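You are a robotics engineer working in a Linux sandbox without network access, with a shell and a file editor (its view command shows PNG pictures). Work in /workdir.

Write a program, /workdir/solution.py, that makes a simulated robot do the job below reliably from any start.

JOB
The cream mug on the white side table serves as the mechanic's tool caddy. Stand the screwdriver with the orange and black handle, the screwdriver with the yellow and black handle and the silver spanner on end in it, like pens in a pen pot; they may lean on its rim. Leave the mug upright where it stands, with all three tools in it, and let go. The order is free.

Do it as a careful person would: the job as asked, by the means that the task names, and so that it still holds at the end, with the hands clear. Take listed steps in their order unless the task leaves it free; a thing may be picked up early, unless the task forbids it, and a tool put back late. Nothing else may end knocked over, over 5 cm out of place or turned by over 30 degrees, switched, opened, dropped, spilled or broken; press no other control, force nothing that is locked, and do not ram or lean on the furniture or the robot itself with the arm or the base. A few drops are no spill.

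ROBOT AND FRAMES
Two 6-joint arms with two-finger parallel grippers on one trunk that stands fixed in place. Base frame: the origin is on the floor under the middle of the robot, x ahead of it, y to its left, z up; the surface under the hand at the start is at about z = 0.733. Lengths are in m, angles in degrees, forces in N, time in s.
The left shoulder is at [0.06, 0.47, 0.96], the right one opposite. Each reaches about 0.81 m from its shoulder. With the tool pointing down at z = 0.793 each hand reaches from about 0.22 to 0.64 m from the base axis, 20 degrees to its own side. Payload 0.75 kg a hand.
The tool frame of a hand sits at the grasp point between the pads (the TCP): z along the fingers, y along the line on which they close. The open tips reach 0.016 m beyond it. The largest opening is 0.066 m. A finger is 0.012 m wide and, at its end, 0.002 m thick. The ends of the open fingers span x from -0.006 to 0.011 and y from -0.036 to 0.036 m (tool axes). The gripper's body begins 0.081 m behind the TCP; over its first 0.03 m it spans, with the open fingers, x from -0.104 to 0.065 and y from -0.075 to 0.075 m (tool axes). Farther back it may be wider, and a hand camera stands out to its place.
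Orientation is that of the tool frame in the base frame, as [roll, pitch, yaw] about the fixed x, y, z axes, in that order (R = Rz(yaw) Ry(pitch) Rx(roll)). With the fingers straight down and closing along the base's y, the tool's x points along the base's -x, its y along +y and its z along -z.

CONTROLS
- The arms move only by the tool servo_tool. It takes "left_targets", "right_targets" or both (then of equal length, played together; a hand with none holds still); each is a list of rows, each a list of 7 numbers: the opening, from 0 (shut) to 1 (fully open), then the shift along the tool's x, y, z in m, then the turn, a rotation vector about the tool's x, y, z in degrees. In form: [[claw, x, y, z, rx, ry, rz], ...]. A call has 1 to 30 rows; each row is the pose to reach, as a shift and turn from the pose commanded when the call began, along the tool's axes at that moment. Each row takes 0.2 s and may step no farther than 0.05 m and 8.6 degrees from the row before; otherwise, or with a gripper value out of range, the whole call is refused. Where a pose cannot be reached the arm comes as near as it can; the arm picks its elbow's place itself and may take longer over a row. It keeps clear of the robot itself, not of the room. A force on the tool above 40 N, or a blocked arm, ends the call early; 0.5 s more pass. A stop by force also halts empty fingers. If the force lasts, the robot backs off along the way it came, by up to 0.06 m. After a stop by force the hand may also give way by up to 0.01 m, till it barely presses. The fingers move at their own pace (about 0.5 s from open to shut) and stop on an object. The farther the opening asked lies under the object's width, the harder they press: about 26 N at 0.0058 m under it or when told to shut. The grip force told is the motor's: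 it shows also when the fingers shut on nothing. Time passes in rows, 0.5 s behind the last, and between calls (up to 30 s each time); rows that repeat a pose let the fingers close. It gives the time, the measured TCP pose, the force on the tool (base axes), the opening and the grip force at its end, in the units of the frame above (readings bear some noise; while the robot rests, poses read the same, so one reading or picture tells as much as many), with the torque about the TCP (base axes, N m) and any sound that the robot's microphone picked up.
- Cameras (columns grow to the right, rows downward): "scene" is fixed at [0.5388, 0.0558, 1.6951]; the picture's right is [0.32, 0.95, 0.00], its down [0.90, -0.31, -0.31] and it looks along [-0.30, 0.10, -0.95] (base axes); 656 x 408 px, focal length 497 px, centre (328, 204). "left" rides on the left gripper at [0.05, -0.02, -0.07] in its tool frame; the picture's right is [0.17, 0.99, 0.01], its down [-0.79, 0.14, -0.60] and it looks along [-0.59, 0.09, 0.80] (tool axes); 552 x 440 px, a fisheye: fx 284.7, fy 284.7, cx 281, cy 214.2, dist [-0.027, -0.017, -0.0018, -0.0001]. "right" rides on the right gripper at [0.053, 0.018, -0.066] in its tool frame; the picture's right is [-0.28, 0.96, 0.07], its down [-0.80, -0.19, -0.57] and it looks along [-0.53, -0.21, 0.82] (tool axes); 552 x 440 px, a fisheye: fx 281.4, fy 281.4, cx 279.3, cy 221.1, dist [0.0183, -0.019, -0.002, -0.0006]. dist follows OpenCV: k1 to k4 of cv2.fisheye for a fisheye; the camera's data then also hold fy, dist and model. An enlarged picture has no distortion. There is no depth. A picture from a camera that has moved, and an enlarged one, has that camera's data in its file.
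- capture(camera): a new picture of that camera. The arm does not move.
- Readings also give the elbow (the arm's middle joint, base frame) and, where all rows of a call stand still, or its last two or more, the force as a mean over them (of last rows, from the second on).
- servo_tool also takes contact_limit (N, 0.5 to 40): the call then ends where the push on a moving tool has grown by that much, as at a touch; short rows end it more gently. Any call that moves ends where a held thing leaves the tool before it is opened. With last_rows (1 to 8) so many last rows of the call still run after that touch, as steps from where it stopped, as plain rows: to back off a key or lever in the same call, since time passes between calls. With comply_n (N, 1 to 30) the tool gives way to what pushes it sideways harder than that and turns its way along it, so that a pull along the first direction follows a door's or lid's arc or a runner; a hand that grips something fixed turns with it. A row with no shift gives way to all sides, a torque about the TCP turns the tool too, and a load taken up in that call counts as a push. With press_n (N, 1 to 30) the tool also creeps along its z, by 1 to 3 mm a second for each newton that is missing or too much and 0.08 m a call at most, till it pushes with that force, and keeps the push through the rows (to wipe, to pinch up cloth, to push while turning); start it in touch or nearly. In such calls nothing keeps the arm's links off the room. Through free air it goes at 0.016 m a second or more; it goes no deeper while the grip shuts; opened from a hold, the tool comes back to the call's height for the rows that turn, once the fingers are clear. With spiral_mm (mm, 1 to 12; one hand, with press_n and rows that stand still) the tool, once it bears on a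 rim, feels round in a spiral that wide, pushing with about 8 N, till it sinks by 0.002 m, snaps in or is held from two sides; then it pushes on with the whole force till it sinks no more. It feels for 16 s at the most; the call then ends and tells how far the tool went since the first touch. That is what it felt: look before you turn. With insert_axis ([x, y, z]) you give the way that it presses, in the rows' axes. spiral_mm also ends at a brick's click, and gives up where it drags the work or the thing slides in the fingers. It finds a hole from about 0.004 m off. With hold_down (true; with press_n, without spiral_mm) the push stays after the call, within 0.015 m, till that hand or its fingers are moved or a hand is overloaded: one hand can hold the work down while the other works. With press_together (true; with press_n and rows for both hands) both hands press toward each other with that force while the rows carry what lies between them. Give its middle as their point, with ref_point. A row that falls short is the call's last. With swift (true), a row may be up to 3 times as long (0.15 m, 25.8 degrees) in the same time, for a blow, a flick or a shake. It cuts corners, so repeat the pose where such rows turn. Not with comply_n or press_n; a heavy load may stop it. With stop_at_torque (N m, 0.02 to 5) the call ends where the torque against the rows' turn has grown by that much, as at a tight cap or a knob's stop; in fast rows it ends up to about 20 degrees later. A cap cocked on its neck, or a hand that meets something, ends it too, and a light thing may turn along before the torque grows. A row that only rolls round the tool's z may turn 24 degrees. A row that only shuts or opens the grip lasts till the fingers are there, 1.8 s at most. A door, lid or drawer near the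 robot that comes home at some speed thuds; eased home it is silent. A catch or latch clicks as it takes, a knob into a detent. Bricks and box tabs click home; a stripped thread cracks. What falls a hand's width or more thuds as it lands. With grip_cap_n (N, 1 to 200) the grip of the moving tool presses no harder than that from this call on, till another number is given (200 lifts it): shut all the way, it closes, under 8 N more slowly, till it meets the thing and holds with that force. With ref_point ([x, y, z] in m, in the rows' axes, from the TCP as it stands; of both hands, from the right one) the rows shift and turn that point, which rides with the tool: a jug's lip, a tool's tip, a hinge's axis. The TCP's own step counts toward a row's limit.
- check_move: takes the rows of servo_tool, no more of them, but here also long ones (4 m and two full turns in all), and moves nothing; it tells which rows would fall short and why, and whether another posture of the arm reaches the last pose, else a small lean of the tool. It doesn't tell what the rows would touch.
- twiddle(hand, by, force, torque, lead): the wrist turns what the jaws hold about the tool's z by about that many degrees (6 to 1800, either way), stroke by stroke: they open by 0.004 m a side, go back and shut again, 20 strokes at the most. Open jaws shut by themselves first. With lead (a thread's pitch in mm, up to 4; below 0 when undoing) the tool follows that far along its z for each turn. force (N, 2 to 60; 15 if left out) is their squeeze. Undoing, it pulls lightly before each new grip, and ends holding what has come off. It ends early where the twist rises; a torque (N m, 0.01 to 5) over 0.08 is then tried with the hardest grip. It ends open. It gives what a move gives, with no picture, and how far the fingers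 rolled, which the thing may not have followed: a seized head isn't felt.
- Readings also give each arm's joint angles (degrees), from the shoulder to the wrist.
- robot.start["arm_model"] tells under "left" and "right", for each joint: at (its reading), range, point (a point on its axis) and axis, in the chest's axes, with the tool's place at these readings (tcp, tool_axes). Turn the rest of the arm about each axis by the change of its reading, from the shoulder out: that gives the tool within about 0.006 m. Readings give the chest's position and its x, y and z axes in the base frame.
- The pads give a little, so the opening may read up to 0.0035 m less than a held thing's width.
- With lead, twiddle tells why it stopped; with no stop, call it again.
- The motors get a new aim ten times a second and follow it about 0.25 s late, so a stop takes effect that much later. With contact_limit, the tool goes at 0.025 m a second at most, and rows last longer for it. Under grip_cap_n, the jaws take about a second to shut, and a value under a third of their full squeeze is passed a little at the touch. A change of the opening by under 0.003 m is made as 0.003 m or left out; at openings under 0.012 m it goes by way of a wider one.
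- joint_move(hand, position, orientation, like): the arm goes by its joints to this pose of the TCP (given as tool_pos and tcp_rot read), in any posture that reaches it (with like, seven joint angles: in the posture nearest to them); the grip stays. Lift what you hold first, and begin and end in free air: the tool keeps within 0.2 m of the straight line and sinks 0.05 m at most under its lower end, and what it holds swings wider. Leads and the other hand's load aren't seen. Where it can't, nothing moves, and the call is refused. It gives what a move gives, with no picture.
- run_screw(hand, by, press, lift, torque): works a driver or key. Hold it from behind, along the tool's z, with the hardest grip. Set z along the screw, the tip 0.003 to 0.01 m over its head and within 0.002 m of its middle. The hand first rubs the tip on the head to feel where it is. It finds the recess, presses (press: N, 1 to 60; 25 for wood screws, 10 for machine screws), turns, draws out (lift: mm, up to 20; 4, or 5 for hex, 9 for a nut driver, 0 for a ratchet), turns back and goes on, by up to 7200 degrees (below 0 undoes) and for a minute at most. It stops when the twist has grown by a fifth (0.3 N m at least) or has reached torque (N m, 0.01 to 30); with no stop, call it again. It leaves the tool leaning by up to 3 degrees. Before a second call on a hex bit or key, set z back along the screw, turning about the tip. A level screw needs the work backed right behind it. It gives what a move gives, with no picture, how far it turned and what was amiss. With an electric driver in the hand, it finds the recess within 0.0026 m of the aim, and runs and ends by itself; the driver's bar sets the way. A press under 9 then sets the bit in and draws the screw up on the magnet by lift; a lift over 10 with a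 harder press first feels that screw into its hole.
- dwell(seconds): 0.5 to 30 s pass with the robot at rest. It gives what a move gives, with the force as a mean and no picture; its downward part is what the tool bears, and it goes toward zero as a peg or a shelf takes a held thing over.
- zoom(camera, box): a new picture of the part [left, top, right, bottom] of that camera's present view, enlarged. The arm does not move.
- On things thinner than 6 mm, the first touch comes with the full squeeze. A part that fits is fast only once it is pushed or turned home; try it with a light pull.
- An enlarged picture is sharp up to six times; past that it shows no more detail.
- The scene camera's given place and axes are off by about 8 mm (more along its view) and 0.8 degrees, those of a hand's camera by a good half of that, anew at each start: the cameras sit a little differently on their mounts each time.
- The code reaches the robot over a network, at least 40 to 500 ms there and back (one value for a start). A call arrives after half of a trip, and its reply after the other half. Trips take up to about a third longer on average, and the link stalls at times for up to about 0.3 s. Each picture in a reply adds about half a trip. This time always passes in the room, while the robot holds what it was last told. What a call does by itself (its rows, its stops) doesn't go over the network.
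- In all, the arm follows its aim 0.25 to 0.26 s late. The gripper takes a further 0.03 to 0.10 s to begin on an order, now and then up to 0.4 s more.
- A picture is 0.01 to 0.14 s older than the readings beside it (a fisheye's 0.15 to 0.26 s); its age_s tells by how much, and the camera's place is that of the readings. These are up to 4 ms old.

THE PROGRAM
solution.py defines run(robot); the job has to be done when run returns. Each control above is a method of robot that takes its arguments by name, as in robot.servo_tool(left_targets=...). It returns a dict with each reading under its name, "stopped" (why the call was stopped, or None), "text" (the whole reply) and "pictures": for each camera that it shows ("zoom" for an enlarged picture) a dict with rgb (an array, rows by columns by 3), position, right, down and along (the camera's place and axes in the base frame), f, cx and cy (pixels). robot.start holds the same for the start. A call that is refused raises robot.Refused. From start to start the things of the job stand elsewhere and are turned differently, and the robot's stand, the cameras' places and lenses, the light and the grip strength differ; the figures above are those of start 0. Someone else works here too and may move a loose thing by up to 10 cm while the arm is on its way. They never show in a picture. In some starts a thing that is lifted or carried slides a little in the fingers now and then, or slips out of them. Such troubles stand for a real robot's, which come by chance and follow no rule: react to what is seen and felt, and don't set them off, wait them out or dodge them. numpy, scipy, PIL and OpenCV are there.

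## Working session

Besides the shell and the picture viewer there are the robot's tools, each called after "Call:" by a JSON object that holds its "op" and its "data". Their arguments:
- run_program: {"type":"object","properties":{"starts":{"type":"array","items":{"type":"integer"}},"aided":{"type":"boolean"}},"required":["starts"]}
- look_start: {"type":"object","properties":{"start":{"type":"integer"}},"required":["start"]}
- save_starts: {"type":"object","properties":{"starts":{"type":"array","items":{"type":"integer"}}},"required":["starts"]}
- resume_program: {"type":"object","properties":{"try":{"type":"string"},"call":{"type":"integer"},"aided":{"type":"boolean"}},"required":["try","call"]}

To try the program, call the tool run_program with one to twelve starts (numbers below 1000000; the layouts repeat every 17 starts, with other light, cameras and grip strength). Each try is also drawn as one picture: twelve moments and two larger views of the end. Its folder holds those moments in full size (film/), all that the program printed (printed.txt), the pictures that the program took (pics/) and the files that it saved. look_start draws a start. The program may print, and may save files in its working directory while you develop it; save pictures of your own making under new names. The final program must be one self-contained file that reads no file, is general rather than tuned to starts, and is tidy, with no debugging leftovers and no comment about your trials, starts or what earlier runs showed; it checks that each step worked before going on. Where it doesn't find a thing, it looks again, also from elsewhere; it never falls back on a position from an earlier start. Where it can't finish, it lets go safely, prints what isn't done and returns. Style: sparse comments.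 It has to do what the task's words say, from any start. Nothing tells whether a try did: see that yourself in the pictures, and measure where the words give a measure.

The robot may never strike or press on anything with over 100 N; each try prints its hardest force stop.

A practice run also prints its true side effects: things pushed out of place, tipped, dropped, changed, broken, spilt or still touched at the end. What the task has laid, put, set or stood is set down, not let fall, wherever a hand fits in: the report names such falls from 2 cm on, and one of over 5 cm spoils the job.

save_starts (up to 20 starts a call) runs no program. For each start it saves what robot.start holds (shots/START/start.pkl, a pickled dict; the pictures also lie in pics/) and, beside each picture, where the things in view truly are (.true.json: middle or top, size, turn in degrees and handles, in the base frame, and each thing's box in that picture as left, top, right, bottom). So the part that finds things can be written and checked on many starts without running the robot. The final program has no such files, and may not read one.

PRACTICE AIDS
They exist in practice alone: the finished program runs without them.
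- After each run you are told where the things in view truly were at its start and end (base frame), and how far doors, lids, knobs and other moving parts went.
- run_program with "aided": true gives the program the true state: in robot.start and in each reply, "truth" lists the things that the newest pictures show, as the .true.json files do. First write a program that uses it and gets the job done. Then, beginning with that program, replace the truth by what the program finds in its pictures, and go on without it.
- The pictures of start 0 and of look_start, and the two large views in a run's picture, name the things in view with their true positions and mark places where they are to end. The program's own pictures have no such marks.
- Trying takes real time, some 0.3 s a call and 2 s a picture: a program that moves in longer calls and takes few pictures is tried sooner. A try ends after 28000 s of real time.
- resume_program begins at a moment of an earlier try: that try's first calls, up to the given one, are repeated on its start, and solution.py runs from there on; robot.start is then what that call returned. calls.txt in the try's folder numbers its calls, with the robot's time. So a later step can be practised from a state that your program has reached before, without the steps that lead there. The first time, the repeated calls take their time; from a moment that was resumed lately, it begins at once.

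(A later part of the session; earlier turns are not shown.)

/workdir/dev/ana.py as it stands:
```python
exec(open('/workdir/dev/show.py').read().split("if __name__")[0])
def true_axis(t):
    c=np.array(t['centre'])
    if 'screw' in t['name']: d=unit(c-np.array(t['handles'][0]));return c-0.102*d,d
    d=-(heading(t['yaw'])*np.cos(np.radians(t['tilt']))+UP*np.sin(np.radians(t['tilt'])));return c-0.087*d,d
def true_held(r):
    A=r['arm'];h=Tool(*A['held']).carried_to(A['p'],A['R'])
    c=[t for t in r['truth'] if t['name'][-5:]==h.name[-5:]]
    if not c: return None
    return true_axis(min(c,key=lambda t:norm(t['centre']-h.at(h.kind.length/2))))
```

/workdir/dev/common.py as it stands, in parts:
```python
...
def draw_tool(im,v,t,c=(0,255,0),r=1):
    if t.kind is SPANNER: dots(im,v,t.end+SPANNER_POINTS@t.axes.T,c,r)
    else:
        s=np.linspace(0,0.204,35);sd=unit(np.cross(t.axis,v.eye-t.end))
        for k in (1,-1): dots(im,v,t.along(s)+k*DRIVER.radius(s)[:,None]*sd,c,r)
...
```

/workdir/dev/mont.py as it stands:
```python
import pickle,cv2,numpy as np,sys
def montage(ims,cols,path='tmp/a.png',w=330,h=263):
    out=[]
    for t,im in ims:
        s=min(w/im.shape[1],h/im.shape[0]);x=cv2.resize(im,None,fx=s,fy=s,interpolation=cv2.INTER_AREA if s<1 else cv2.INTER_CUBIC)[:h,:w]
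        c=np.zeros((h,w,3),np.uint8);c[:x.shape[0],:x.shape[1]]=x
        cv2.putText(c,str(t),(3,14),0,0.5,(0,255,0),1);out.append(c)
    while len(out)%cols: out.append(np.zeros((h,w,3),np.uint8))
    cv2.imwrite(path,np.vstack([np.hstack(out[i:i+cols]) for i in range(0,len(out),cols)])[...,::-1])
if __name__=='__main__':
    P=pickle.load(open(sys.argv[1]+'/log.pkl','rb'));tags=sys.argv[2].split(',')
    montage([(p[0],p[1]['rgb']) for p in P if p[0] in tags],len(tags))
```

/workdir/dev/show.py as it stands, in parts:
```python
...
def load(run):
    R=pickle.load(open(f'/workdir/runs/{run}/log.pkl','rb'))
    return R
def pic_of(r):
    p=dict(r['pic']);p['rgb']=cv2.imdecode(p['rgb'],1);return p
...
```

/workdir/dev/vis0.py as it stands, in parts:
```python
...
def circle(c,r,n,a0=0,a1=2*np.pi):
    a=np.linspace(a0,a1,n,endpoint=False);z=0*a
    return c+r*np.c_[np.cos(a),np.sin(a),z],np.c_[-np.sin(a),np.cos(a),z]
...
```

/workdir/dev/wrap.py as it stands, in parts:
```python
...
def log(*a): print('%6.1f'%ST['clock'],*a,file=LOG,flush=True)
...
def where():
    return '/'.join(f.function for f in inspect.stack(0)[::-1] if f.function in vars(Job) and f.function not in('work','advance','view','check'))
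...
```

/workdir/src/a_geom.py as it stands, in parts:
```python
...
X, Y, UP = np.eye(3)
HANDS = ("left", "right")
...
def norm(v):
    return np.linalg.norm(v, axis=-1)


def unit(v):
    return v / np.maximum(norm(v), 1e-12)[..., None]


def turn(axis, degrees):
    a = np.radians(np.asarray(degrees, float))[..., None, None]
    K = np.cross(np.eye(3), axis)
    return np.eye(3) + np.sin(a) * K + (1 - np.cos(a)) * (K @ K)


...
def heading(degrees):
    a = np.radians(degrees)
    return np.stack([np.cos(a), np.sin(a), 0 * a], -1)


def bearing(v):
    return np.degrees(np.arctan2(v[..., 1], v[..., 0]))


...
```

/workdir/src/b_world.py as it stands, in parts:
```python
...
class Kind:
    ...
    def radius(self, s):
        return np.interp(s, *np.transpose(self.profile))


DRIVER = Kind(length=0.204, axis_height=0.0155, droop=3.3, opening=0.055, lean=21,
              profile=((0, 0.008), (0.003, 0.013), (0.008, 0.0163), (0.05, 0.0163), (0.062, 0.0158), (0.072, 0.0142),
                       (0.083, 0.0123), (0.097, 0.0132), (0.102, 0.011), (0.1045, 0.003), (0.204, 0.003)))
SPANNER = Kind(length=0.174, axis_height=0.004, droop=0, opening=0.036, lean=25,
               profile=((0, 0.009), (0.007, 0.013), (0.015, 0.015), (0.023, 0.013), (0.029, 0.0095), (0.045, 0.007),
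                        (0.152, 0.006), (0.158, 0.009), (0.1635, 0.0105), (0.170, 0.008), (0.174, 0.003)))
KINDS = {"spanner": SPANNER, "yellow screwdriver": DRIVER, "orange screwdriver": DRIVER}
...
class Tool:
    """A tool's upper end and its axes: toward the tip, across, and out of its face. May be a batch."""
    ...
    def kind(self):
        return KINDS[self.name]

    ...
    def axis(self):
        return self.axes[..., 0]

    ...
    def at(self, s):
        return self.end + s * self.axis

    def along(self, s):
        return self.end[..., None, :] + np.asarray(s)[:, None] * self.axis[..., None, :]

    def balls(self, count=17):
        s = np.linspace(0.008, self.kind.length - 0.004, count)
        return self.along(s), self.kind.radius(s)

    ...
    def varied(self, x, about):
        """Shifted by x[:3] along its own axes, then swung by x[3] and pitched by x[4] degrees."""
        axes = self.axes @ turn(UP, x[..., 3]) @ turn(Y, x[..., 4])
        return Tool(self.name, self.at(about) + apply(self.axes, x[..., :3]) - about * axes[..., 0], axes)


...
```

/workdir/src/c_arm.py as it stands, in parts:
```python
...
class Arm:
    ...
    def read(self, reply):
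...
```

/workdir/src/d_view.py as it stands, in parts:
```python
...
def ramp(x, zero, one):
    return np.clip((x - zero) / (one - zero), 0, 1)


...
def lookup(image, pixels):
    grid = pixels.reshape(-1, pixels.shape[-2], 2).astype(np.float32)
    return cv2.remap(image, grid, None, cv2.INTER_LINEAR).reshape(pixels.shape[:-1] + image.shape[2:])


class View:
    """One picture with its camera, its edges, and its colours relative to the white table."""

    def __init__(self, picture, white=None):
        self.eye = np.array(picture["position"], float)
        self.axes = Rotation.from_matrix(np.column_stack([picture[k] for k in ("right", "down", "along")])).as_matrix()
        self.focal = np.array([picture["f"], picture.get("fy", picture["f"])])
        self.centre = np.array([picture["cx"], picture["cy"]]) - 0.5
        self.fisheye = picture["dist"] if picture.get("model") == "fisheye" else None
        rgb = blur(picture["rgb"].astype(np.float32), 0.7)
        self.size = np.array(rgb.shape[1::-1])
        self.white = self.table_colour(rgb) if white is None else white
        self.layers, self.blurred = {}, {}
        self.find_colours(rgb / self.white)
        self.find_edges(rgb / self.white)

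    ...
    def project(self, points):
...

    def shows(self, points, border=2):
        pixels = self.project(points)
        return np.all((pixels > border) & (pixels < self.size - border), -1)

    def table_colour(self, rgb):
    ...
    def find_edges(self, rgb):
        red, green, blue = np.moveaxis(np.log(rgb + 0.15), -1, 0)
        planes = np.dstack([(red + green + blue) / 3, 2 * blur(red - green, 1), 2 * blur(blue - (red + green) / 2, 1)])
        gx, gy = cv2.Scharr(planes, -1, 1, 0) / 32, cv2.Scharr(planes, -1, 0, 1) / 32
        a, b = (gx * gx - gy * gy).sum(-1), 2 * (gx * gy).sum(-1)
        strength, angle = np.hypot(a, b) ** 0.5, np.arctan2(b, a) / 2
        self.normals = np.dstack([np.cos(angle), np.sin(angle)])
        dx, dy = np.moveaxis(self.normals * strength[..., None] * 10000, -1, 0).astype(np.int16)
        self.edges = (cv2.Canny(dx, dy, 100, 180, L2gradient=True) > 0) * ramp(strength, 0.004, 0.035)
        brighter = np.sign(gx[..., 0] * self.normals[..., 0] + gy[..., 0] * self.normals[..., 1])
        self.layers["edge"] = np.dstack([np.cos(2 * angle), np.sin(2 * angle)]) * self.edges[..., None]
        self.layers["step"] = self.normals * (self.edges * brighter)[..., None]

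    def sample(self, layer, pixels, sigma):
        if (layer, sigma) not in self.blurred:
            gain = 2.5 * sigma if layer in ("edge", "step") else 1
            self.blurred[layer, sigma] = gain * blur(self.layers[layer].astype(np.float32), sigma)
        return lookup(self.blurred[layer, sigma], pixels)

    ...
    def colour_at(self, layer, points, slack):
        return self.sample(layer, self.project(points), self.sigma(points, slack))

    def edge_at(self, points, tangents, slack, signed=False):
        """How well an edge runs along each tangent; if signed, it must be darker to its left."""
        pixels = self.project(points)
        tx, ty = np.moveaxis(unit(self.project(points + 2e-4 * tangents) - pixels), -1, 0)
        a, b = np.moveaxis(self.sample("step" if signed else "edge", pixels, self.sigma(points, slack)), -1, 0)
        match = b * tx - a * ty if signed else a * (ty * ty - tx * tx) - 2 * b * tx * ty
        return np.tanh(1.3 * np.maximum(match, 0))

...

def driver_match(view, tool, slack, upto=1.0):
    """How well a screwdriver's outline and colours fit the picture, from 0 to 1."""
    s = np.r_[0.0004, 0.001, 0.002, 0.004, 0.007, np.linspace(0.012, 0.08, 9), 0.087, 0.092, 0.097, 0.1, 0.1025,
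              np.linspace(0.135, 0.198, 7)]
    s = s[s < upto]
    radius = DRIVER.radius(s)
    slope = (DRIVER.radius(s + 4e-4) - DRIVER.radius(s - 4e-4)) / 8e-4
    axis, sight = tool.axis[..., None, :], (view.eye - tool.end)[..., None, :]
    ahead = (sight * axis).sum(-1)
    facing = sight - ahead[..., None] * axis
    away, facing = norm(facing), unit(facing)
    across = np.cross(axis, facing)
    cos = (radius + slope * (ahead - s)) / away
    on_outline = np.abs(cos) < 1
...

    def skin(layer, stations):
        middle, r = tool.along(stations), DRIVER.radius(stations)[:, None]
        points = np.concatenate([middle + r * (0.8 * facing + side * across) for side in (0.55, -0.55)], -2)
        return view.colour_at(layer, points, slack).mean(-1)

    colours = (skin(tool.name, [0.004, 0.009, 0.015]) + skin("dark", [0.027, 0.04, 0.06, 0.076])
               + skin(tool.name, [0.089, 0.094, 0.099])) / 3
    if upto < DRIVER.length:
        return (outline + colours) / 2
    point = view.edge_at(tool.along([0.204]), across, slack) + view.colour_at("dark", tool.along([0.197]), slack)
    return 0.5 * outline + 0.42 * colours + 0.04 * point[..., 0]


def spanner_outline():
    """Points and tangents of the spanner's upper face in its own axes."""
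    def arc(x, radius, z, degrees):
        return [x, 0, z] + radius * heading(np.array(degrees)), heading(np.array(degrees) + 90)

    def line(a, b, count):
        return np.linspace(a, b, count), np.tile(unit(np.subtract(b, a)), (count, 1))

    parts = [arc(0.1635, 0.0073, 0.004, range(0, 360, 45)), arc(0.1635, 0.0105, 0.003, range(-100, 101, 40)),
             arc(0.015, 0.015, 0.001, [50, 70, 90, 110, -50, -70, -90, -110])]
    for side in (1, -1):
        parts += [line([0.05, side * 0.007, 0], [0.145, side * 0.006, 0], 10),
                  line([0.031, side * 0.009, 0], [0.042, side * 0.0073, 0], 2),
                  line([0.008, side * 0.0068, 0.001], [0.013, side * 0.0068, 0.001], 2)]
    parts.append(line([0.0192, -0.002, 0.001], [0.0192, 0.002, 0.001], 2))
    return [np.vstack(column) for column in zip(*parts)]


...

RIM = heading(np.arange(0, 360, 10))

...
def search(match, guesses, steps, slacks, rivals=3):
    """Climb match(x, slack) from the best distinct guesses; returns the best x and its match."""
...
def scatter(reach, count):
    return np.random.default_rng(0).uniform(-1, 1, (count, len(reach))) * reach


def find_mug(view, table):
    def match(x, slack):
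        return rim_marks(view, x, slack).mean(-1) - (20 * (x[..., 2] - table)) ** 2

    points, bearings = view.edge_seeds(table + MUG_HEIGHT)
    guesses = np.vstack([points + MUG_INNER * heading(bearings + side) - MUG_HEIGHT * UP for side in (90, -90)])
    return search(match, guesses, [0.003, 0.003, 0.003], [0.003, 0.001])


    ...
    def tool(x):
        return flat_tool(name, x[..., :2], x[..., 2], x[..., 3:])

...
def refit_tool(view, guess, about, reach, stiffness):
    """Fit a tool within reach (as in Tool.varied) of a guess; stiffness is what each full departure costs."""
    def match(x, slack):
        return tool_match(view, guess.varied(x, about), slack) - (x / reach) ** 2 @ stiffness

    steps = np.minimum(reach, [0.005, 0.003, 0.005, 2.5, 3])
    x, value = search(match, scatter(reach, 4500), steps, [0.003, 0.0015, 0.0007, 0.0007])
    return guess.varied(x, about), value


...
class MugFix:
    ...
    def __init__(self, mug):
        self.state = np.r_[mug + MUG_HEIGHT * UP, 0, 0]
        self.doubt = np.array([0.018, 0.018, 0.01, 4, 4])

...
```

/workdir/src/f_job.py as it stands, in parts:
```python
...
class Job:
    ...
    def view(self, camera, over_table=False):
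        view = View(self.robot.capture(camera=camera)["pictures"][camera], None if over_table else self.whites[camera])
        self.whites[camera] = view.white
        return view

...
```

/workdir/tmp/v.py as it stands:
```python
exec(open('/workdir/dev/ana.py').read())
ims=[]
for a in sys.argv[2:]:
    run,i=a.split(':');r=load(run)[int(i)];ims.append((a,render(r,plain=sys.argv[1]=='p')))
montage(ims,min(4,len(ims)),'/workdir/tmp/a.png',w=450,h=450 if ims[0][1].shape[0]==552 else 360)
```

```bash
cd /workdir && grep -A14 "184.2 SETBACK" runs/007_start6/log.txt | cut -c1-170; python tmp/v.py f 007_start6:35 007_start6:36 007_start6:37 007_start13:$(grep -B12 "215.0 SETBACK" runs/007_start13/log.txt | grep -o "pic [0-9]*" | tail -1 | cut -c5-); grep -B12 "215.0 SETBACK" runs/007_start13/log.txt | cut -c1-170
```

```text
 184.2 SETBACK stopped in row 6 (left hand): the held thing left the tool; the commanded pose is now the measured one insert/travel
 184.2 SURVEY
 188.8   travel left [ 40 -30 100   0 100   0] err [-1.9 -2.9 -0.1] w 0.0
 188.8   pic 35 survey capture scene
 188.8       TRUE mug [364.  16. 740.]
 188.8     mug 0.79 [350.9  26.6 730.4]
 188.8   pic 36 survey/close_up zoom scene
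 188.8     handle -4
 188.8     lying spanne 0.72 [394.9 135.8 732.6] 48
 188.8     lying yellow 0.75 [ 236.4 -118.2  725.4] 175
 188.8     lying orange 0.75 [ 455.3 -348.7  724.5] 83
 188.8 PICK left spanner s0.055 B pitch -13 roll 0 sw -0
 195.9   travel left [-43  31  86 -14  64  96] err [5.8 1.  2.2] w 0.0659
 195.9   pic 37 pick capture left
 195.9     fit spanne 0.41 moved [ -8.  -25.5  -8.6] hand [ 14.   20.2 134.7] tip [130.4  25.7 110.1]
 197.3     lying orange 0.80 [553.7  13.6 728.9] 40
 197.3 PICK left yellow screwdriver s0.047 A pitch 4 roll 8 sw 0
 206.9   travel left [-60  45  66  -7  63 134] err [ 3.4  0.4 -1.2] w 0.066
 206.9   pic 44 pick capture left
 206.9     fit yellow 0.76 moved [ 3.6 -6.1 -9.4] hand [-1.8 -6.5 82.2] tip [-154.5  -33.9  105.9]
 208.8   line left [323.3 -12.3 805.4] err [ 0.4  1.6 -2. ] q [-59  47  67  -7  62 144] F [1.5, -5.9, 4.7] w 0.066
 209.8   line left [323.5 -15.4 784.7] err [ 1.2 -1.3  0.9] q [-59  49  66  -8  60 145] F [-10.2, 18.5, 3.2] w 0.066
 209.8   pic 45 pick capture left
 209.8     fit yellow 0.80 moved [ 4.2  0.7 -1. ] hand [-2.7 -0.5 48.5] tip [-158.2   -3.1   70.1]
 211.3   line left [319.5 -16.4 772.5] err [ 0.   1.3 -1.9] q [-59  50  67  -8  58 145] F [3.5, -4.5, 4.3] w 0.0551
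 212.9   line left [319.6 -19.9 749.1] err [ 1.3 -2.3  8. ] q [-60  53  65  -8  58 144] F [-9.5, 18.8, 15.0] w 0.0554
 215.0   press moved [ 0.1 -0.2 -0.1] F [-3.9, 7.6, 9.8] z 757.0
 215.0 SETBACK the fingers did not get round the yellow screwdriver pick
```

View /workdir/tmp/a.png

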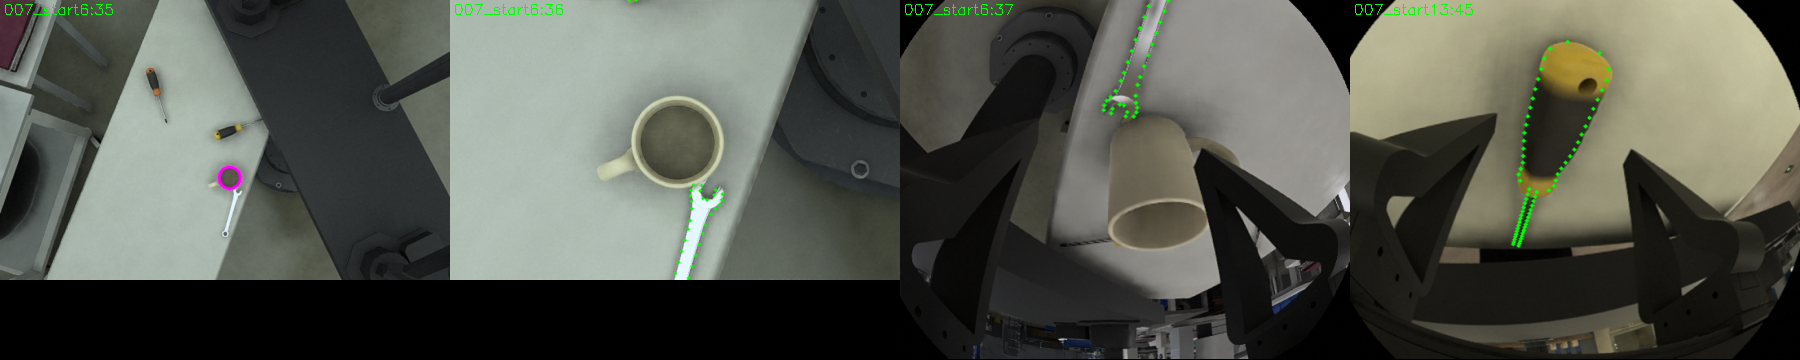

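```bash
cd /workdir && python - <<'E'
s=open('src/d_view.py').read()
s=s.replace('''    def __init__(self, picture, white=None):
        self.eye = np.array(picture["position"], float)
''','''    def __init__(self, picture, white=None, offset=0.0):
        self.eye = np.array(picture["position"], float) + offset
''')
s=s.replace('''    def shows(self, points, border=2):
        pixels = self.project(points)
        return np.all((pixels > border) & (pixels < self.size - border), -1)
''','''    def shows(self, points):
        pixels = self.project(points)
        in_lens = self.fisheye is None or norm((pixels - self.centre) / self.focal) < 0.98
        return np.all((pixels > 2) & (pixels < self.size - 3), -1) & in_lens
''')
s=s.replace('''        self.layers["step"] = self.normals * (self.edges * brighter)[..., None]
''','''        self.layers["step"] = self.normals * (self.edges * brighter)[..., None]
        self.layers["busy"] = self.edges
''').replace('if layer in ("edge", "step") else 1','if layer in ("edge", "step", "busy") else 1')
s=s.replace("def driver_match(view, tool, slack, upto=1.0):","def driver_match(view, tool, slack):").replace("    s = s[s < upto]\n","").replace("""    if upto < DRIVER.length:
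        return (outline + colours) / 2
""","")
a=s.index("def spanner_outline():");b=s.index("RIM = heading")
s=s[:a]+'''def arc(middle, radius, degrees):
    return middle + radius * heading(np.array(degrees)), heading(np.array(degrees) + 90)


def stroke(a, b, count):
    return np.linspace(a, b, count + 2)[1:-1], np.tile(unit(np.subtract(b, a)), (count, 1))


def drawing(parts):
    """Points and tangents of arcs and strokes."""
    return np.array([np.vstack(column) for column in zip(*parts)])


HEAD, RING = np.array([0.0145, 0, 0.0005]), np.array([0.163, 0, 0.0042])
SPANNER_BODY = drawing([arc(RING - 0.001 * UP, 0.0105, range(-100, 101, 40)),
                        arc(HEAD, 0.0146, [55, 75, 95, 115, -55, -75, -95, -115]),
                        arc(HEAD + 0.0015 * UP, 0.0146, [160, 180, 200]),
                        *[stroke([0.04, y * 0.0069, 0], [0.152, y * 0.0059, 0], 9) for y in (1, -1)],
                        *[stroke([0.026, y * 0.0097, 0], [0.044, y * 0.0069, 0], 2) for y in (1, -1)]])
SPANNER_HOLE = drawing([arc(RING, 0.0072, range(0, 360, 36))])
SPANNER_JAW = drawing([stroke([-0.013, y * 0.0067, 0.002], [0.002, y * 0.0067, 0.002], 3) for y in (1, -1)]
                      + [stroke([0.002, y * 0.0067, 0.002], [0.0057, 0, 0.002], 1) for y in (1, -1)]) @ turn(UP, -15)
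SPANNER_JAW[0] += HEAD
FINGERS = drawing([stroke(*(np.array(ends) * [1, y, 1])[::y], count) for y in (1, -1) for *ends, count in (
    ([0.0138, 0.0499, -0.014], [0.0079, 0.0363, 0.016], 8), ([0.0079, 0.0335, 0.016], [-0.0017, 0.0335, 0.016], 4),
    ([-0.0017, 0.0335, 0.016], [-0.0163, 0.0375, -0.024], 8))])


def spanner_match(view, tool, slack):
    """How well the spanner's edges fit, on either face, with none just outside them; unseen parts count a little."""
    def placed(points):
        return tool.end[..., None, :] + points @ np.swapaxes(tool.axes, -1, -2)

    def edges(part, signed=False):
        points, tangents = placed(part[0]), part[1] @ np.swapaxes(tool.axes, -1, -2)
        return np.where(view.shows(points), view.edge_at(points, tangents, slack, signed), 0.35).mean(-1)

    jaw = np.maximum(edges(SPANNER_JAW), edges(SPANNER_JAW * [1, -1, 1]))
    hole = (edges(SPANNER_HOLE) + edges(SPANNER_HOLE, True)) / 2
    gap = 0.002 + 2 * slack + 2 * norm(tool.tip - view.eye).mean() / view.focal[0]
    s = np.linspace(0.005, 0.165, 9)
    around = [np.c_[s, y * (SPANNER.radius(s) + gap), 0 * s] for y in (1, -1)]
    around += [[x, y, 0] for x in (-gap, SPANNER.length + 2 * gap + 0.004) for y in (-0.008, 0, 0.008)]
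    busy = view.colour_at("busy", placed(np.vstack(around)), slack).mean(-1)
    shank = tool.along(np.linspace(0.025, 0.15, 8))
    painted = sum(view.colour_at(name, shank, slack).mean(-1) for name in KINDS if KINDS[name] is DRIVER)
    return 0.65 * edges(SPANNER_BODY) + 0.2 * hole + 0.15 * jaw - 0.5 * busy - 0.5 * painted


def tool_match(view, tool, slack):
    return (driver_match if tool.kind is DRIVER else spanner_match)(view, tool, slack)


'''+s[b:]
s=s.replace('''def find_mug(view, table):''','''def camera_offset(view, p, R):
    """How far a hand's camera is from its given place, in the tool's axes, judged by the open fingers."""
    def match(x, slack):
        return view.edge_at(p + (FINGERS[0] - x[..., None, :]) @ R.T, FINGERS[1] @ R.T, slack, signed=True).mean(-1)

    return search(match, scatter(np.full(3, 0.018), 3000), [0.002] * 3, [0.002, 0.001, 0.0005])


def find_mug(view, table):''')
open('src/d_view.py','w').write(s)
E
cat > dev/t_pick.py <<'E'
exec(open('/workdir/dev/ana.py').read())
import re
ims=[];ERR=[]
for run in sys.argv[1:]:
    R=load(run);s=pickle.load(open(f'shots/{run[9:]}/start.pkl','rb'))
    off={h:camera_offset(View(s['pictures'][h]),np.array(s[h+'_tool_pos']),Rotation.from_euler('xyz',s[h+'_tcp_rot'],degrees=True).as_matrix())[0] for h in HANDS}
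    touch={}
    for l in open(f'runs/{run}/log.txt'):
        m=re.search(r'pic (\d+)',l)
        if m: last=int(m[1])
        if 'press moved' in l and last not in touch: touch[last]=float(l.split()[-1])/1000
    n=0
    for r in R:
        if r['tag']=='pick' and R[r['i']-1]['tag']!='pick':
            f=r['fits'][0];t=Tool(f[1],f[5],f[6]);o=f"{run[9:]}:{r['i']} {t.name[:4]}"
            n+=t.name=='spanner'
            if t.name=='spanner' and n>3 and r['i']!=37: continue
            reach=np.array([0.045,0.045,0.025,10,7]);st=np.array([0.02,0.02,0.03,0.02,0.05])
            for k in range(2):
                c=R[min(r['i']+k,len(R)-1)]
                if c['tag']!='pick': break
                p=pic_of(c);v=View(p,c['white'] if k else None,c['arm']['R']@off[c['cam']])
                neg=refit_tool(v,t.varied(np.array([0,0.09 if k==0 else 0.045,0,0,0]),0.05),0.05,reach,st)[1]
                t2,sc=refit_tool(v,t,0.05,reach,st);o+=' | %.2f (neg %.2f) %s p%.0f'%(sc,neg,((t2.at(0.05)-t.at(0.05))@t.axes*1000).round().astype(int),np.degrees(t2.axis[2]))
                ax=turn(UP,bearing(t2.axis))@turn(Y,t.kind.droop);t=Tool(t.name,t2.at(0.05)-0.05*ax[:,0],ax)
                if r['i']+1 in touch: o+=' dz %.0f'%(1000*(t.at(0.05)[2]-t.kind.axis_height+0.0165-touch[r['i']+1]))
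                im=p['rgb'].copy();draw_tool(im,v,t2,r=2);ims.append((f"{run[9:]}:{c['i']} %.2f"%sc,im))
            print(o,flush=True)
montage(ims,10,'/workdir/tmp/a.png',w=190,h=152)
E
sed -i 's/dots(im,v,t.end+SPANNER_POINTS@t.axes.T,c,r)/dots(im,v,t.end+np.vstack([SPANNER_BODY[0],SPANNER_HOLE[0],SPANNER_JAW[0]])@t.axes.T,c,r)/' dev/common.py
export OMP_NUM_THREADS=1; time (python dev/t_pick.py 007_start{0,1,2,3,5,6} > tmp/o1 & python dev/t_pick.py 007_start{7,10,11,12,13,14} > tmp/o2; wait); cat tmp/o1 tmp/o2
```

```text
0:2 span | 0.60 (neg -0.01) [-4  3 -3] p1 dz -3 | 0.56 (neg 0.57) [1 2 4] p-1 dz 1
0:7 span | 0.62 (neg 0.15) [-5  0 -1] p0 | 0.12 (neg 0.54) [-43 -14  -1] p-0
0:11 span | 0.60 (neg 0.09) [-4  0 -3] p0 dz -5 | 0.60 (neg 0.58) [-5  1  5] p-0 dz 0
0:45 yell | 0.87 (neg 0.27) [ -8 -10  -8] p-3 dz -10 | 0.89 (neg 0.87) [ 0  0 -2] p-3 dz -12
0:50 yell | 0.82 (neg 0.16) [ 0 -4 -6] p-5 dz -7 | 0.84 (neg 0.81) [-7 -4  2] p-3 dz -5
0:55 yell | 0.87 (neg 0.10) [ -8  -1 -12] p-1 dz -14 | 0.88 (neg 0.86) [-2  0  8] p-2 dz -6
0:69 oran | 0.87 (neg 0.16) [ 3 -5 -5] p-3 dz -6 | 0.88 (neg 0.86) [-2 -4  2] p-3 dz -4
1:2 span | 0.52 (neg 0.02) [ 6 -8  0] p-1 dz 0 | 0.57 (neg 0.55) [0 0 1] p-1 dz 1
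1:16 yell | 0.80 (neg 0.29) [-10   3  -3] p-3 dz -5 | 0.82 (neg 0.80) [-1 -1  1] p-5 dz -4
1:30 oran | 0.89 (neg 0.21) [14  1 -6] p-4 dz -6 | 0.89 (neg 0.87) [1 1 2] p-4 dz -4
1:35 oran | 0.82 (neg 0.63) [ 4  8 -4] p-2 dz -5 | 0.82 (neg 0.80) [-1  0  1] p-3 dz -4
2:2 span | 0.55 (neg 0.11) [ 2 -6 -7] p-1 dz 0 | 0.63 (neg 0.55) [ 1 -2  2] p-2 dz 3
2:12 span | 0.56 (neg 0.13) [-4  8 -5] p-1 dz 1 | 0.63 (neg 0.61) [ 2  2 -2] p-0 dz -1
2:22 span | 0.60 (neg 0.15) [-5  8 -7] p-1 dz -1 | 0.66 (neg 0.64) [2 1 0] p-0 dz -1
3:2 span | 0.56 (neg 0.12) [14 -6  7] p1 dz 2 | 0.61 (neg 0.59) [3 1 1] p-1 dz 3
3:7 span | 0.50 (neg 0.02) [ 8  9 12] p0 dz 4 | 0.47 (neg 0.46) [-39   2  13] p1 dz 17
3:11 span | 0.58 (neg 0.09) [10  8  9] p1 dz 1 | 0.61 (neg 0.59) [-2  0 -3] p2 dz -1
5:2 span | 0.56 (neg 0.17) [-1 -6 -4] p0 dz 2 | 0.67 (neg 0.66) [ 1 -2 -2] p1 dz 0
5:7 span | 0.51 (neg 0.26) [ 3 -3  5] p0 | 0.55 (neg 0.53) [ 1  1 -3] p1
5:11 span | 0.51 (neg 0.24) [ 0 -3 -4] p-0 dz 3 | 0.58 (neg 0.56) [6 2 9] p2 dz 11
5:45 yell | 0.79 (neg 0.11) [  5  10 -11] p-3 dz -8 | 0.83 (neg 0.81) [ 1 -1  0] p-3 dz -8
5:59 oran | 0.84 (neg 0.24) [ 12   0 -15] p-0 dz -9 | 0.84 (neg 0.82) [-2  2  2] p-0 dz -7
6:2 span | 0.60 (neg 0.10) [18  0  4] p0 dz 2 | 0.66 (neg 0.59) [ 0  0 -2] p1 dz -0
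6:12 span | 0.58 (neg 0.10) [18  1  6] p0 dz 4 | 0.63 (neg 0.60) [ 0  0 -1] p0 dz 2
6:22 span | 0.61 (neg 0.08) [ 18 -10   5] p-0 dz 3 | 0.65 (neg 0.63) [ 0  0 -1] p1 dz 2
6:37 span | 0.44 (neg 0.26) [  6 -19  13] p-2
7:2 span | 0.54 (neg -0.02) [13 -3 -8] p3 dz 2 | 0.53 (neg 0.51) [ 1 -1  5] p-0 dz 7
7:7 span | 0.54 (neg 0.12) [  6 -12  -9] p3 dz -4 | 0.52 (neg 0.49) [2 3 5] p2 dz 1
7:17 span | 0.58 (neg 0.13) [ 3 12 -6] p1 dz -0 | 0.44 (neg 0.41) [-5 -4  8] p-3 dz 8
7:31 yell | 0.80 (neg 0.35) [ 13 -10 -16] p-2 dz -16 | 0.84 (neg 0.82) [2 2 2] p-4 dz -14
7:35 yell | 0.80 (neg 0.36) [ 12  -3 -17] p-1 dz -17 | 0.82 (neg 0.80) [ 1 -1  4] p-5 dz -13
7:40 yell | 0.84 (neg 0.36) [  4  -7 -13] p-2 dz -7 | 0.87 (neg 0.84) [ 3 -4  4] p-4 dz -3
7:54 oran | 0.81 (neg 0.14) [ 5  2 -9] p-2 dz -8 | 0.82 (neg 0.80) [-4  5  1] p-2 dz -7
10:2 span | 0.46 (neg 0.21) [ 2 -1 16] p2 dz 24 | 0.51 (neg 0.49) [ 0 -3 -7] p2 dz 17
10:7 span | 0.62 (neg 0.15) [ -7 -13  -5] p-3 dz 2 | 0.53 (neg 0.54) [ 0 -2  0] p-2 dz 2
10:17 span | 0.56 (neg 0.15) [10 -5 -6] p-1 dz 0 | 0.55 (neg 0.60) [0 1 0] p-1 dz 1
10:37 span | 0.58 (neg 0.14) [10 -5 -7] p-1 dz -1 | 0.68 (neg 0.66) [1 1 2] p-1 dz 2
11:2 span | 0.50 (neg 0.12) [-9 -8  1] p-2 | 0.15 (neg 0.13) [-52 -15  -1] p-0
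11:6 span | 0.47 (neg 0.17) [-20  -7  11] p-2 dz 12 | 0.47 (neg 0.44) [-39  -7   7] p1 dz 19
11:10 span | 0.47 (neg 0.19) [-13 -10  -2] p1 dz -0 | 0.53 (neg 0.40) [ 4 -6  0] p-1 dz -1
12:2 span | 0.52 (neg 0.15) [0 6 1] p-0 dz -1 | 0.47 (neg 0.44) [-10  -5  10] p2 dz 10
12:6 span | 0.53 (neg 0.16) [0 5 5] p-2 dz 4 | 0.48 (neg 0.45) [-8 -4  6] p1 dz 10
12:11 span | 0.45 (neg 0.07) [ 2  6 12] p-3 dz 9 | 0.48 (neg 0.45) [-30  -3   7] p-0 dz 17
13:2 span | 0.57 (neg 0.03) [16 -9  7] p3 dz -1 | 0.67 (neg 0.65) [0 5 4] p0 dz 3
13:6 span | 0.58 (neg 0.04) [ 13 -12  14] p0 dz 6 | 0.63 (neg 0.62) [ 2  9 -8] p3 dz -2
13:16 span | 0.57 (neg 0.10) [ 8 -2 10] p3 dz 1 | 0.61 (neg 0.59) [-1  3  0] p2 dz 1
13:44 yell | 0.76 (neg 0.16) [  1 -10  -3] p-7 dz -10 | 0.80 (neg 0.78) [4 1 0] p-7 dz -11
13:48 yell | 0.77 (neg 0.16) [  0 -11  -3] p-7 dz -11 | 0.81 (neg 0.79) [ 4  1 -1] p-7 dz -11
13:52 yell | 0.78 (neg 0.17) [ -1 -11  -3] p-7 dz -10 | 0.80 (neg 0.78) [5 2 0] p-7 dz -11
13:56 yell | 0.79 (neg 0.17) [  0 -11  -1] p-10 dz -9 | 0.80 (neg 0.78) [ 4  1 -2] p-7 dz -11
14:2 span | 0.52 (neg 0.09) [12 -2  7] p0 dz -1 | 0.59 (neg 0.57) [-1  1  3] p-1 dz 2
14:6 span | 0.52 (neg 0.07) [10 -4  9] p-1 dz 1 | 0.59 (neg 0.57) [-1  1  2] p-1 dz 3
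14:10 span | 0.51 (neg 0.06) [11 -2  7] p0 dz -1 | 0.57 (neg 0.50) [0 1 1] p-0 dz 0
real	0m23.079s
user	0m44.086s
sys	0m0.323s
```

```bash
cd /workdir && python - <<'E'
s=open('dev/t_pick.py').read()
s=s.replace("montage(ims,10,'/workdir/tmp/a.png',w=190,h=152)","montage([i for i in ims if float(i[0].split()[1])<0.52][:18],6,'/workdir/tmp/a.png',w=320,h=256);pickle.dump(ERR,open('tmp/fits_%s.pkl'%sys.argv[1],'wb'))")
s=s.replace("                im=p['rgb'].copy()","                ERR.append((p,v.white,c['arm']['R']@off[c['cam']],t2.name,t2.end,t2.axes,sc,touch.get(r['i']+1),c['arm']['R']))\n                im=p['rgb'].copy()")
open('dev/t_pick.py','w').write(s)
E
export OMP_NUM_THREADS=1; python dev/t_pick.py 007_start{0,1,2,3,5,6,7,10,11,12,13,14} > tmp/o1
```

```text
(no output)
```

View /workdir/tmp/a.png

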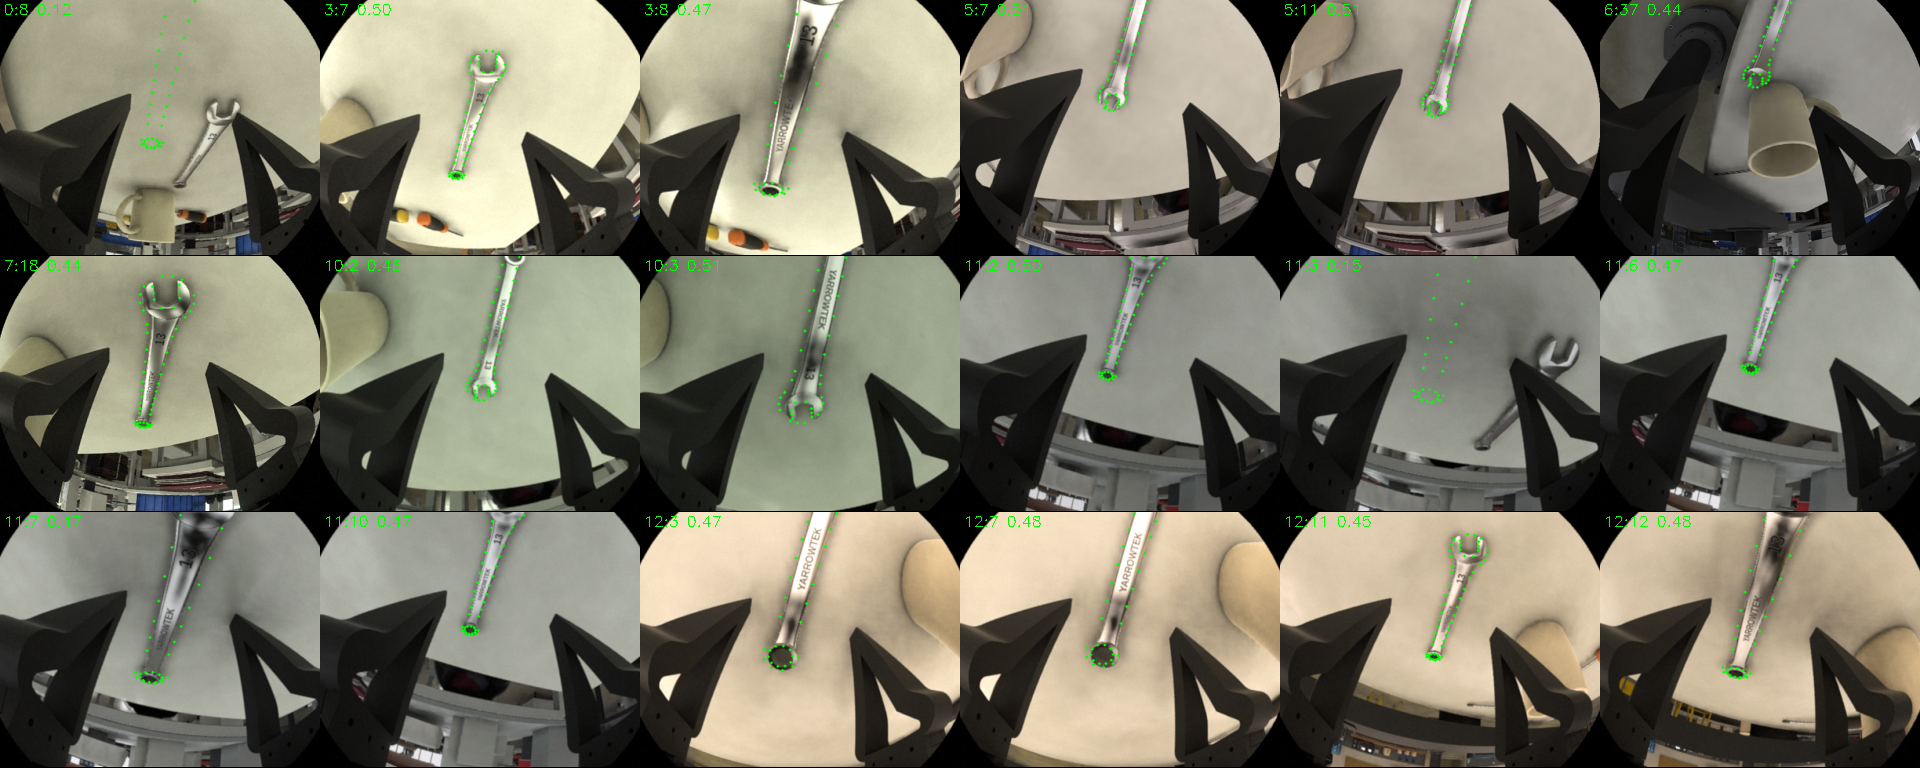

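```bash
cd /workdir && python - <<'E'
s=open('src/d_view.py').read()
s=s.replace('''        self.edges = (cv2.Canny(dx, dy, 100, 180, L2gradient=True) > 0) * ramp(strength, 0.004, 0.035)
''','''        crisp = cv2.morphologyEx(strength, cv2.MORPH_TOPHAT, np.ones((7, 7)))
        self.edges = (cv2.Canny(dx, dy, 100, 180, L2gradient=True) > 0) * ramp(crisp, 0.005, 0.035)
''')
s=s.replace('''        points, tangents = placed(part[0]), part[1] @ np.swapaxes(tool.axes, -1, -2)
        return np.where(view.shows(points), view.edge_at(points, tangents, slack, signed), 0.35).mean(-1)
''','''        return view.edge_at(placed(part[0]), part[1] @ np.swapaxes(tool.axes, -1, -2), slack, signed).mean(-1)
''').replace("with none just outside them; unseen parts count a little.","with none just outside them.")
s=s.replace('''    return guess.varied(x, about), value
''','''    tool = guess.varied(x, about)
    return tool, value / max(view.shows(tool.balls()[0]).mean(), 0.55)
''')
open('src/d_view.py','w').write(s)
E
export OMP_NUM_THREADS=1; python dev/t_pick.py 007_start{0,1,2,3,5,6,7,10,11,12,13,14} | grep span; python -c "
import json;print([t for t in json.load(open('shots/0/pics/000_scene.true.json'))['things'] if 'screw' in t['name']])"
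```

```text
0:2 span | 0.65 (neg 0.02) [-4  3 -4] p1 dz -4 | 0.68 (neg 0.67) [1 3 1] p1 dz -3
0:7 span | 0.65 (neg 0.07) [-4  0 -2] p1 | 0.52 (neg 0.53) [46 31 10] p-2
0:11 span | 0.65 (neg 0.07) [-3  0 -5] p1 dz -6 | 0.65 (neg 0.63) [-5  1  4] p1 dz -2
1:2 span | 0.59 (neg 0.03) [ 7 -8 -1] p-0 dz -1 | 0.64 (neg 0.62) [0 0 1] p-1 dz 0
2:2 span | 0.55 (neg 0.02) [ 4 -6 -9] p0 dz -2 | 0.62 (neg 0.60) [ 0 -2  3] p-1 dz 0
2:12 span | 0.58 (neg 0.07) [-3  8 -7] p-1 dz -1 | 0.65 (neg 0.63) [1 2 0] p-1 dz -1
2:22 span | 0.58 (neg 0.03) [-5  9 -9] p-0 dz -3 | 0.65 (neg 0.64) [1 1 2] p-0 dz -1
3:2 span | 0.60 (neg 0.04) [14 -5  6] p1 dz 1 | 0.66 (neg 0.62) [ 0  2 -3] p2 dz -2
3:7 span | 0.59 (neg 0.03) [11 10  8] p2 dz -0 | 0.56 (neg 0.51) [12  2 -9] p1 dz -9
3:11 span | 0.57 (neg 0.04) [11  8  8] p1 dz -0 | 0.64 (neg 0.62) [-3 -1  0] p2 dz -1
5:2 span | 0.56 (neg 0.09) [ 1 -5 -7] p0 dz -1 | 0.62 (neg 0.60) [-3 -2  0] p2 dz -1
5:7 span | 0.55 (neg 0.16) [-2 -4 -6] p-1 | 0.70 (neg 0.67) [-3  0 -2] p-1
5:11 span | 0.51 (neg 0.15) [ -3  -4 -11] p-1 dz -4 | 0.62 (neg 0.64) [-3 -1 -1] p-1 dz -5
6:2 span | 0.67 (neg 0.03) [20  1  1] p2 dz -2 | 0.62 (neg 0.61) [ 1  1 -4] p3 dz -6
6:12 span | 0.68 (neg 0.06) [20  1  2] p1 dz 1 | 0.65 (neg 0.63) [0 0 0] p1 dz 0
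6:22 span | 0.71 (neg 0.04) [ 19 -10   1] p1 dz -1 | 0.71 (neg 0.69) [-1  0  0] p1 dz -0
6:37 span | 0.49 (neg 0.16) [  3 -20   9] p-1
7:2 span | 0.60 (neg 0.03) [14 -4 -9] p3 dz 1 | 0.64 (neg 0.62) [1 0 0] p2 dz 1
7:7 span | 0.62 (neg 0.02) [  7 -12 -10] p3 dz -5 | 0.60 (neg 0.58) [2 3 5] p2 dz -1
7:17 span | 0.67 (neg 0.03) [ 3 12 -6] p0 dz -1 | 0.54 (neg 0.55) [  0  -2 -10] p4 dz -11
10:2 span | 0.46 (neg 0.07) [-11  -8 -11] p-3 dz -3 | 0.61 (neg 0.58) [ 4 -1  4] p-0 dz 1
10:7 span | 0.63 (neg 0.14) [ -7 -13  -5] p-2 dz 1 | 0.63 (neg 0.61) [ 2 -1 -2] p-1 dz -1
10:17 span | 0.60 (neg 0.11) [11 -5 -7] p-1 dz -1 | 0.67 (neg 0.65) [ 2  2 -1] p-0 dz -2
10:37 span | 0.61 (neg 0.07) [11 -5 -8] p-1 dz -2 | 0.68 (neg 0.66) [2 2 0] p0 dz -2
11:2 span | 0.52 (neg 0.08) [-8 -9 -7] p2 | -0.00 (neg 0.41) [0 0 0] p-0
11:6 span | 0.45 (neg 0.09) [ 12  -6 -26] p1 dz -25 | 0.54 (neg 0.52) [ 1 -5  8] p2 dz -17
11:10 span | 0.56 (neg 0.07) [-10  -9  -7] p2 dz -5 | 0.61 (neg 0.61) [ 1 -5  0] p2 dz -5
12:2 span | 0.50 (neg 0.10) [  6   8 -16] p1 dz -18 | 0.60 (neg 0.53) [-5 -6 12] p2 dz -5
12:6 span | 0.54 (neg 0.10) [ 4  6 -8] p-0 dz -9 | 0.54 (neg 0.50) [ 0 -5  4] p0 dz -5
12:11 span | 0.49 (neg 0.03) [3 7 5] p0 dz 2 | 0.52 (neg 0.50) [ 29  -2 -17] p1 dz -15
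13:2 span | 0.62 (neg 0.03) [16 -9  6] p3 dz -2 | 0.68 (neg 0.66) [ 0  6 -1] p3 dz -2
13:6 span | 0.61 (neg 0.03) [ 16 -11   7] p3 dz -1 | 0.69 (neg 0.68) [0 7 0] p2 dz -1
13:16 span | 0.60 (neg 0.08) [ 8 -1  9] p3 dz 0 | 0.66 (neg 0.65) [-2  3  0] p3 dz 0
14:2 span | 0.61 (neg 0.02) [12 -2  6] p1 dz -2 | 0.62 (neg 0.60) [-1  1  2] p0 dz -0
14:6 span | 0.57 (neg 0.02) [11 -3  6] p1 dz -1 | 0.62 (neg 0.60) [0 1 1] p0 dz -0
14:10 span | 0.59 (neg 0.01) [11 -2  4] p1 dz -3 | 0.63 (neg 0.61) [0 1 3] p-0 dz -0
[{'name': 'cross screwdriver', 'centre': [0.399, -0.02, 0.749], 'size': [0.204, 0.034, 0.031], 'yaw': -167.0, 'tilt': 0, 'foot_top_z': [0.733, 0.764], 'handles': [[0.454, -0.006, 0.748]], 'box': [232, 262, 292, 359]}, {'name': 'cross screwdriver', 'centre': [0.506, 0.2, 0.749], 'size': [0.204, 0.034, 0.031], 'yaw': 164.0, 'tilt': 0, 'foot_top_z': [0.733, 0.764], 'handles': [[0.561, 0.184, 0.748]], 'box': [383, 272, 403, 386]}]
```

```bash
cd /workdir && cat > tmp/prof.py <<'E'
exec(open('/workdir/dev/ana.py').read())
F=pickle.load(open('tmp/fits_007_start0.pkl','rb'));ims=[]
for p,white,off,name,end,axes,sc,touch,R in F:
    if name=='spanner' or touch is None: continue
    v=View(p,white,off);t=Tool(name,end,axes)
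    z=touch-0.0165-abs(R[2,1])*0.0275+0.0155
    k=(v.eye[2]-z)/(v.eye[2]-t.at(0.05)[2]);print('%.3f'%k,end=' ')
    if norm(v.eye-t.at(0.05))>0.135 and len(ims)<8:
        xs,ys=np.meshgrid(np.arange(-0.015,0.215,0.00025),np.arange(0.024,-0.024,-0.00025))
        sd=unit(np.cross(t.axis,v.eye-t.end));im=lookup(p['rgb'],v.project(t.end+xs[...,None]*t.axis+ys[...,None]*sd)).copy()
        for s in np.arange(0,0.204,0.003):
            for y in (1,-1): cv2.circle(im,(int((s+0.015)/0.00025),int((0.024-y*DRIVER.radius(s))/0.00025)),2,(0,255,0),-1)
        ims.append(('eye '+str(((v.eye-t.end)@t.axes*1000).round()),im))
montage(ims,2,'/workdir/tmp/a.png',w=920,h=192)
E
python tmp/prof.py
```

```text
0.957 0.933 0.951 0.956 0.917 0.943 0.958 0.968 0.960 0.957 0.957 0.965 0.967 0.967 0.970 0.967 0.936 0.941 0.966 0.956 0.959 0.969 0.952 0.963 0.965 0.954 0.957 0.947 0.967 0.943 0.961 0.946 0.934 0.944 
```

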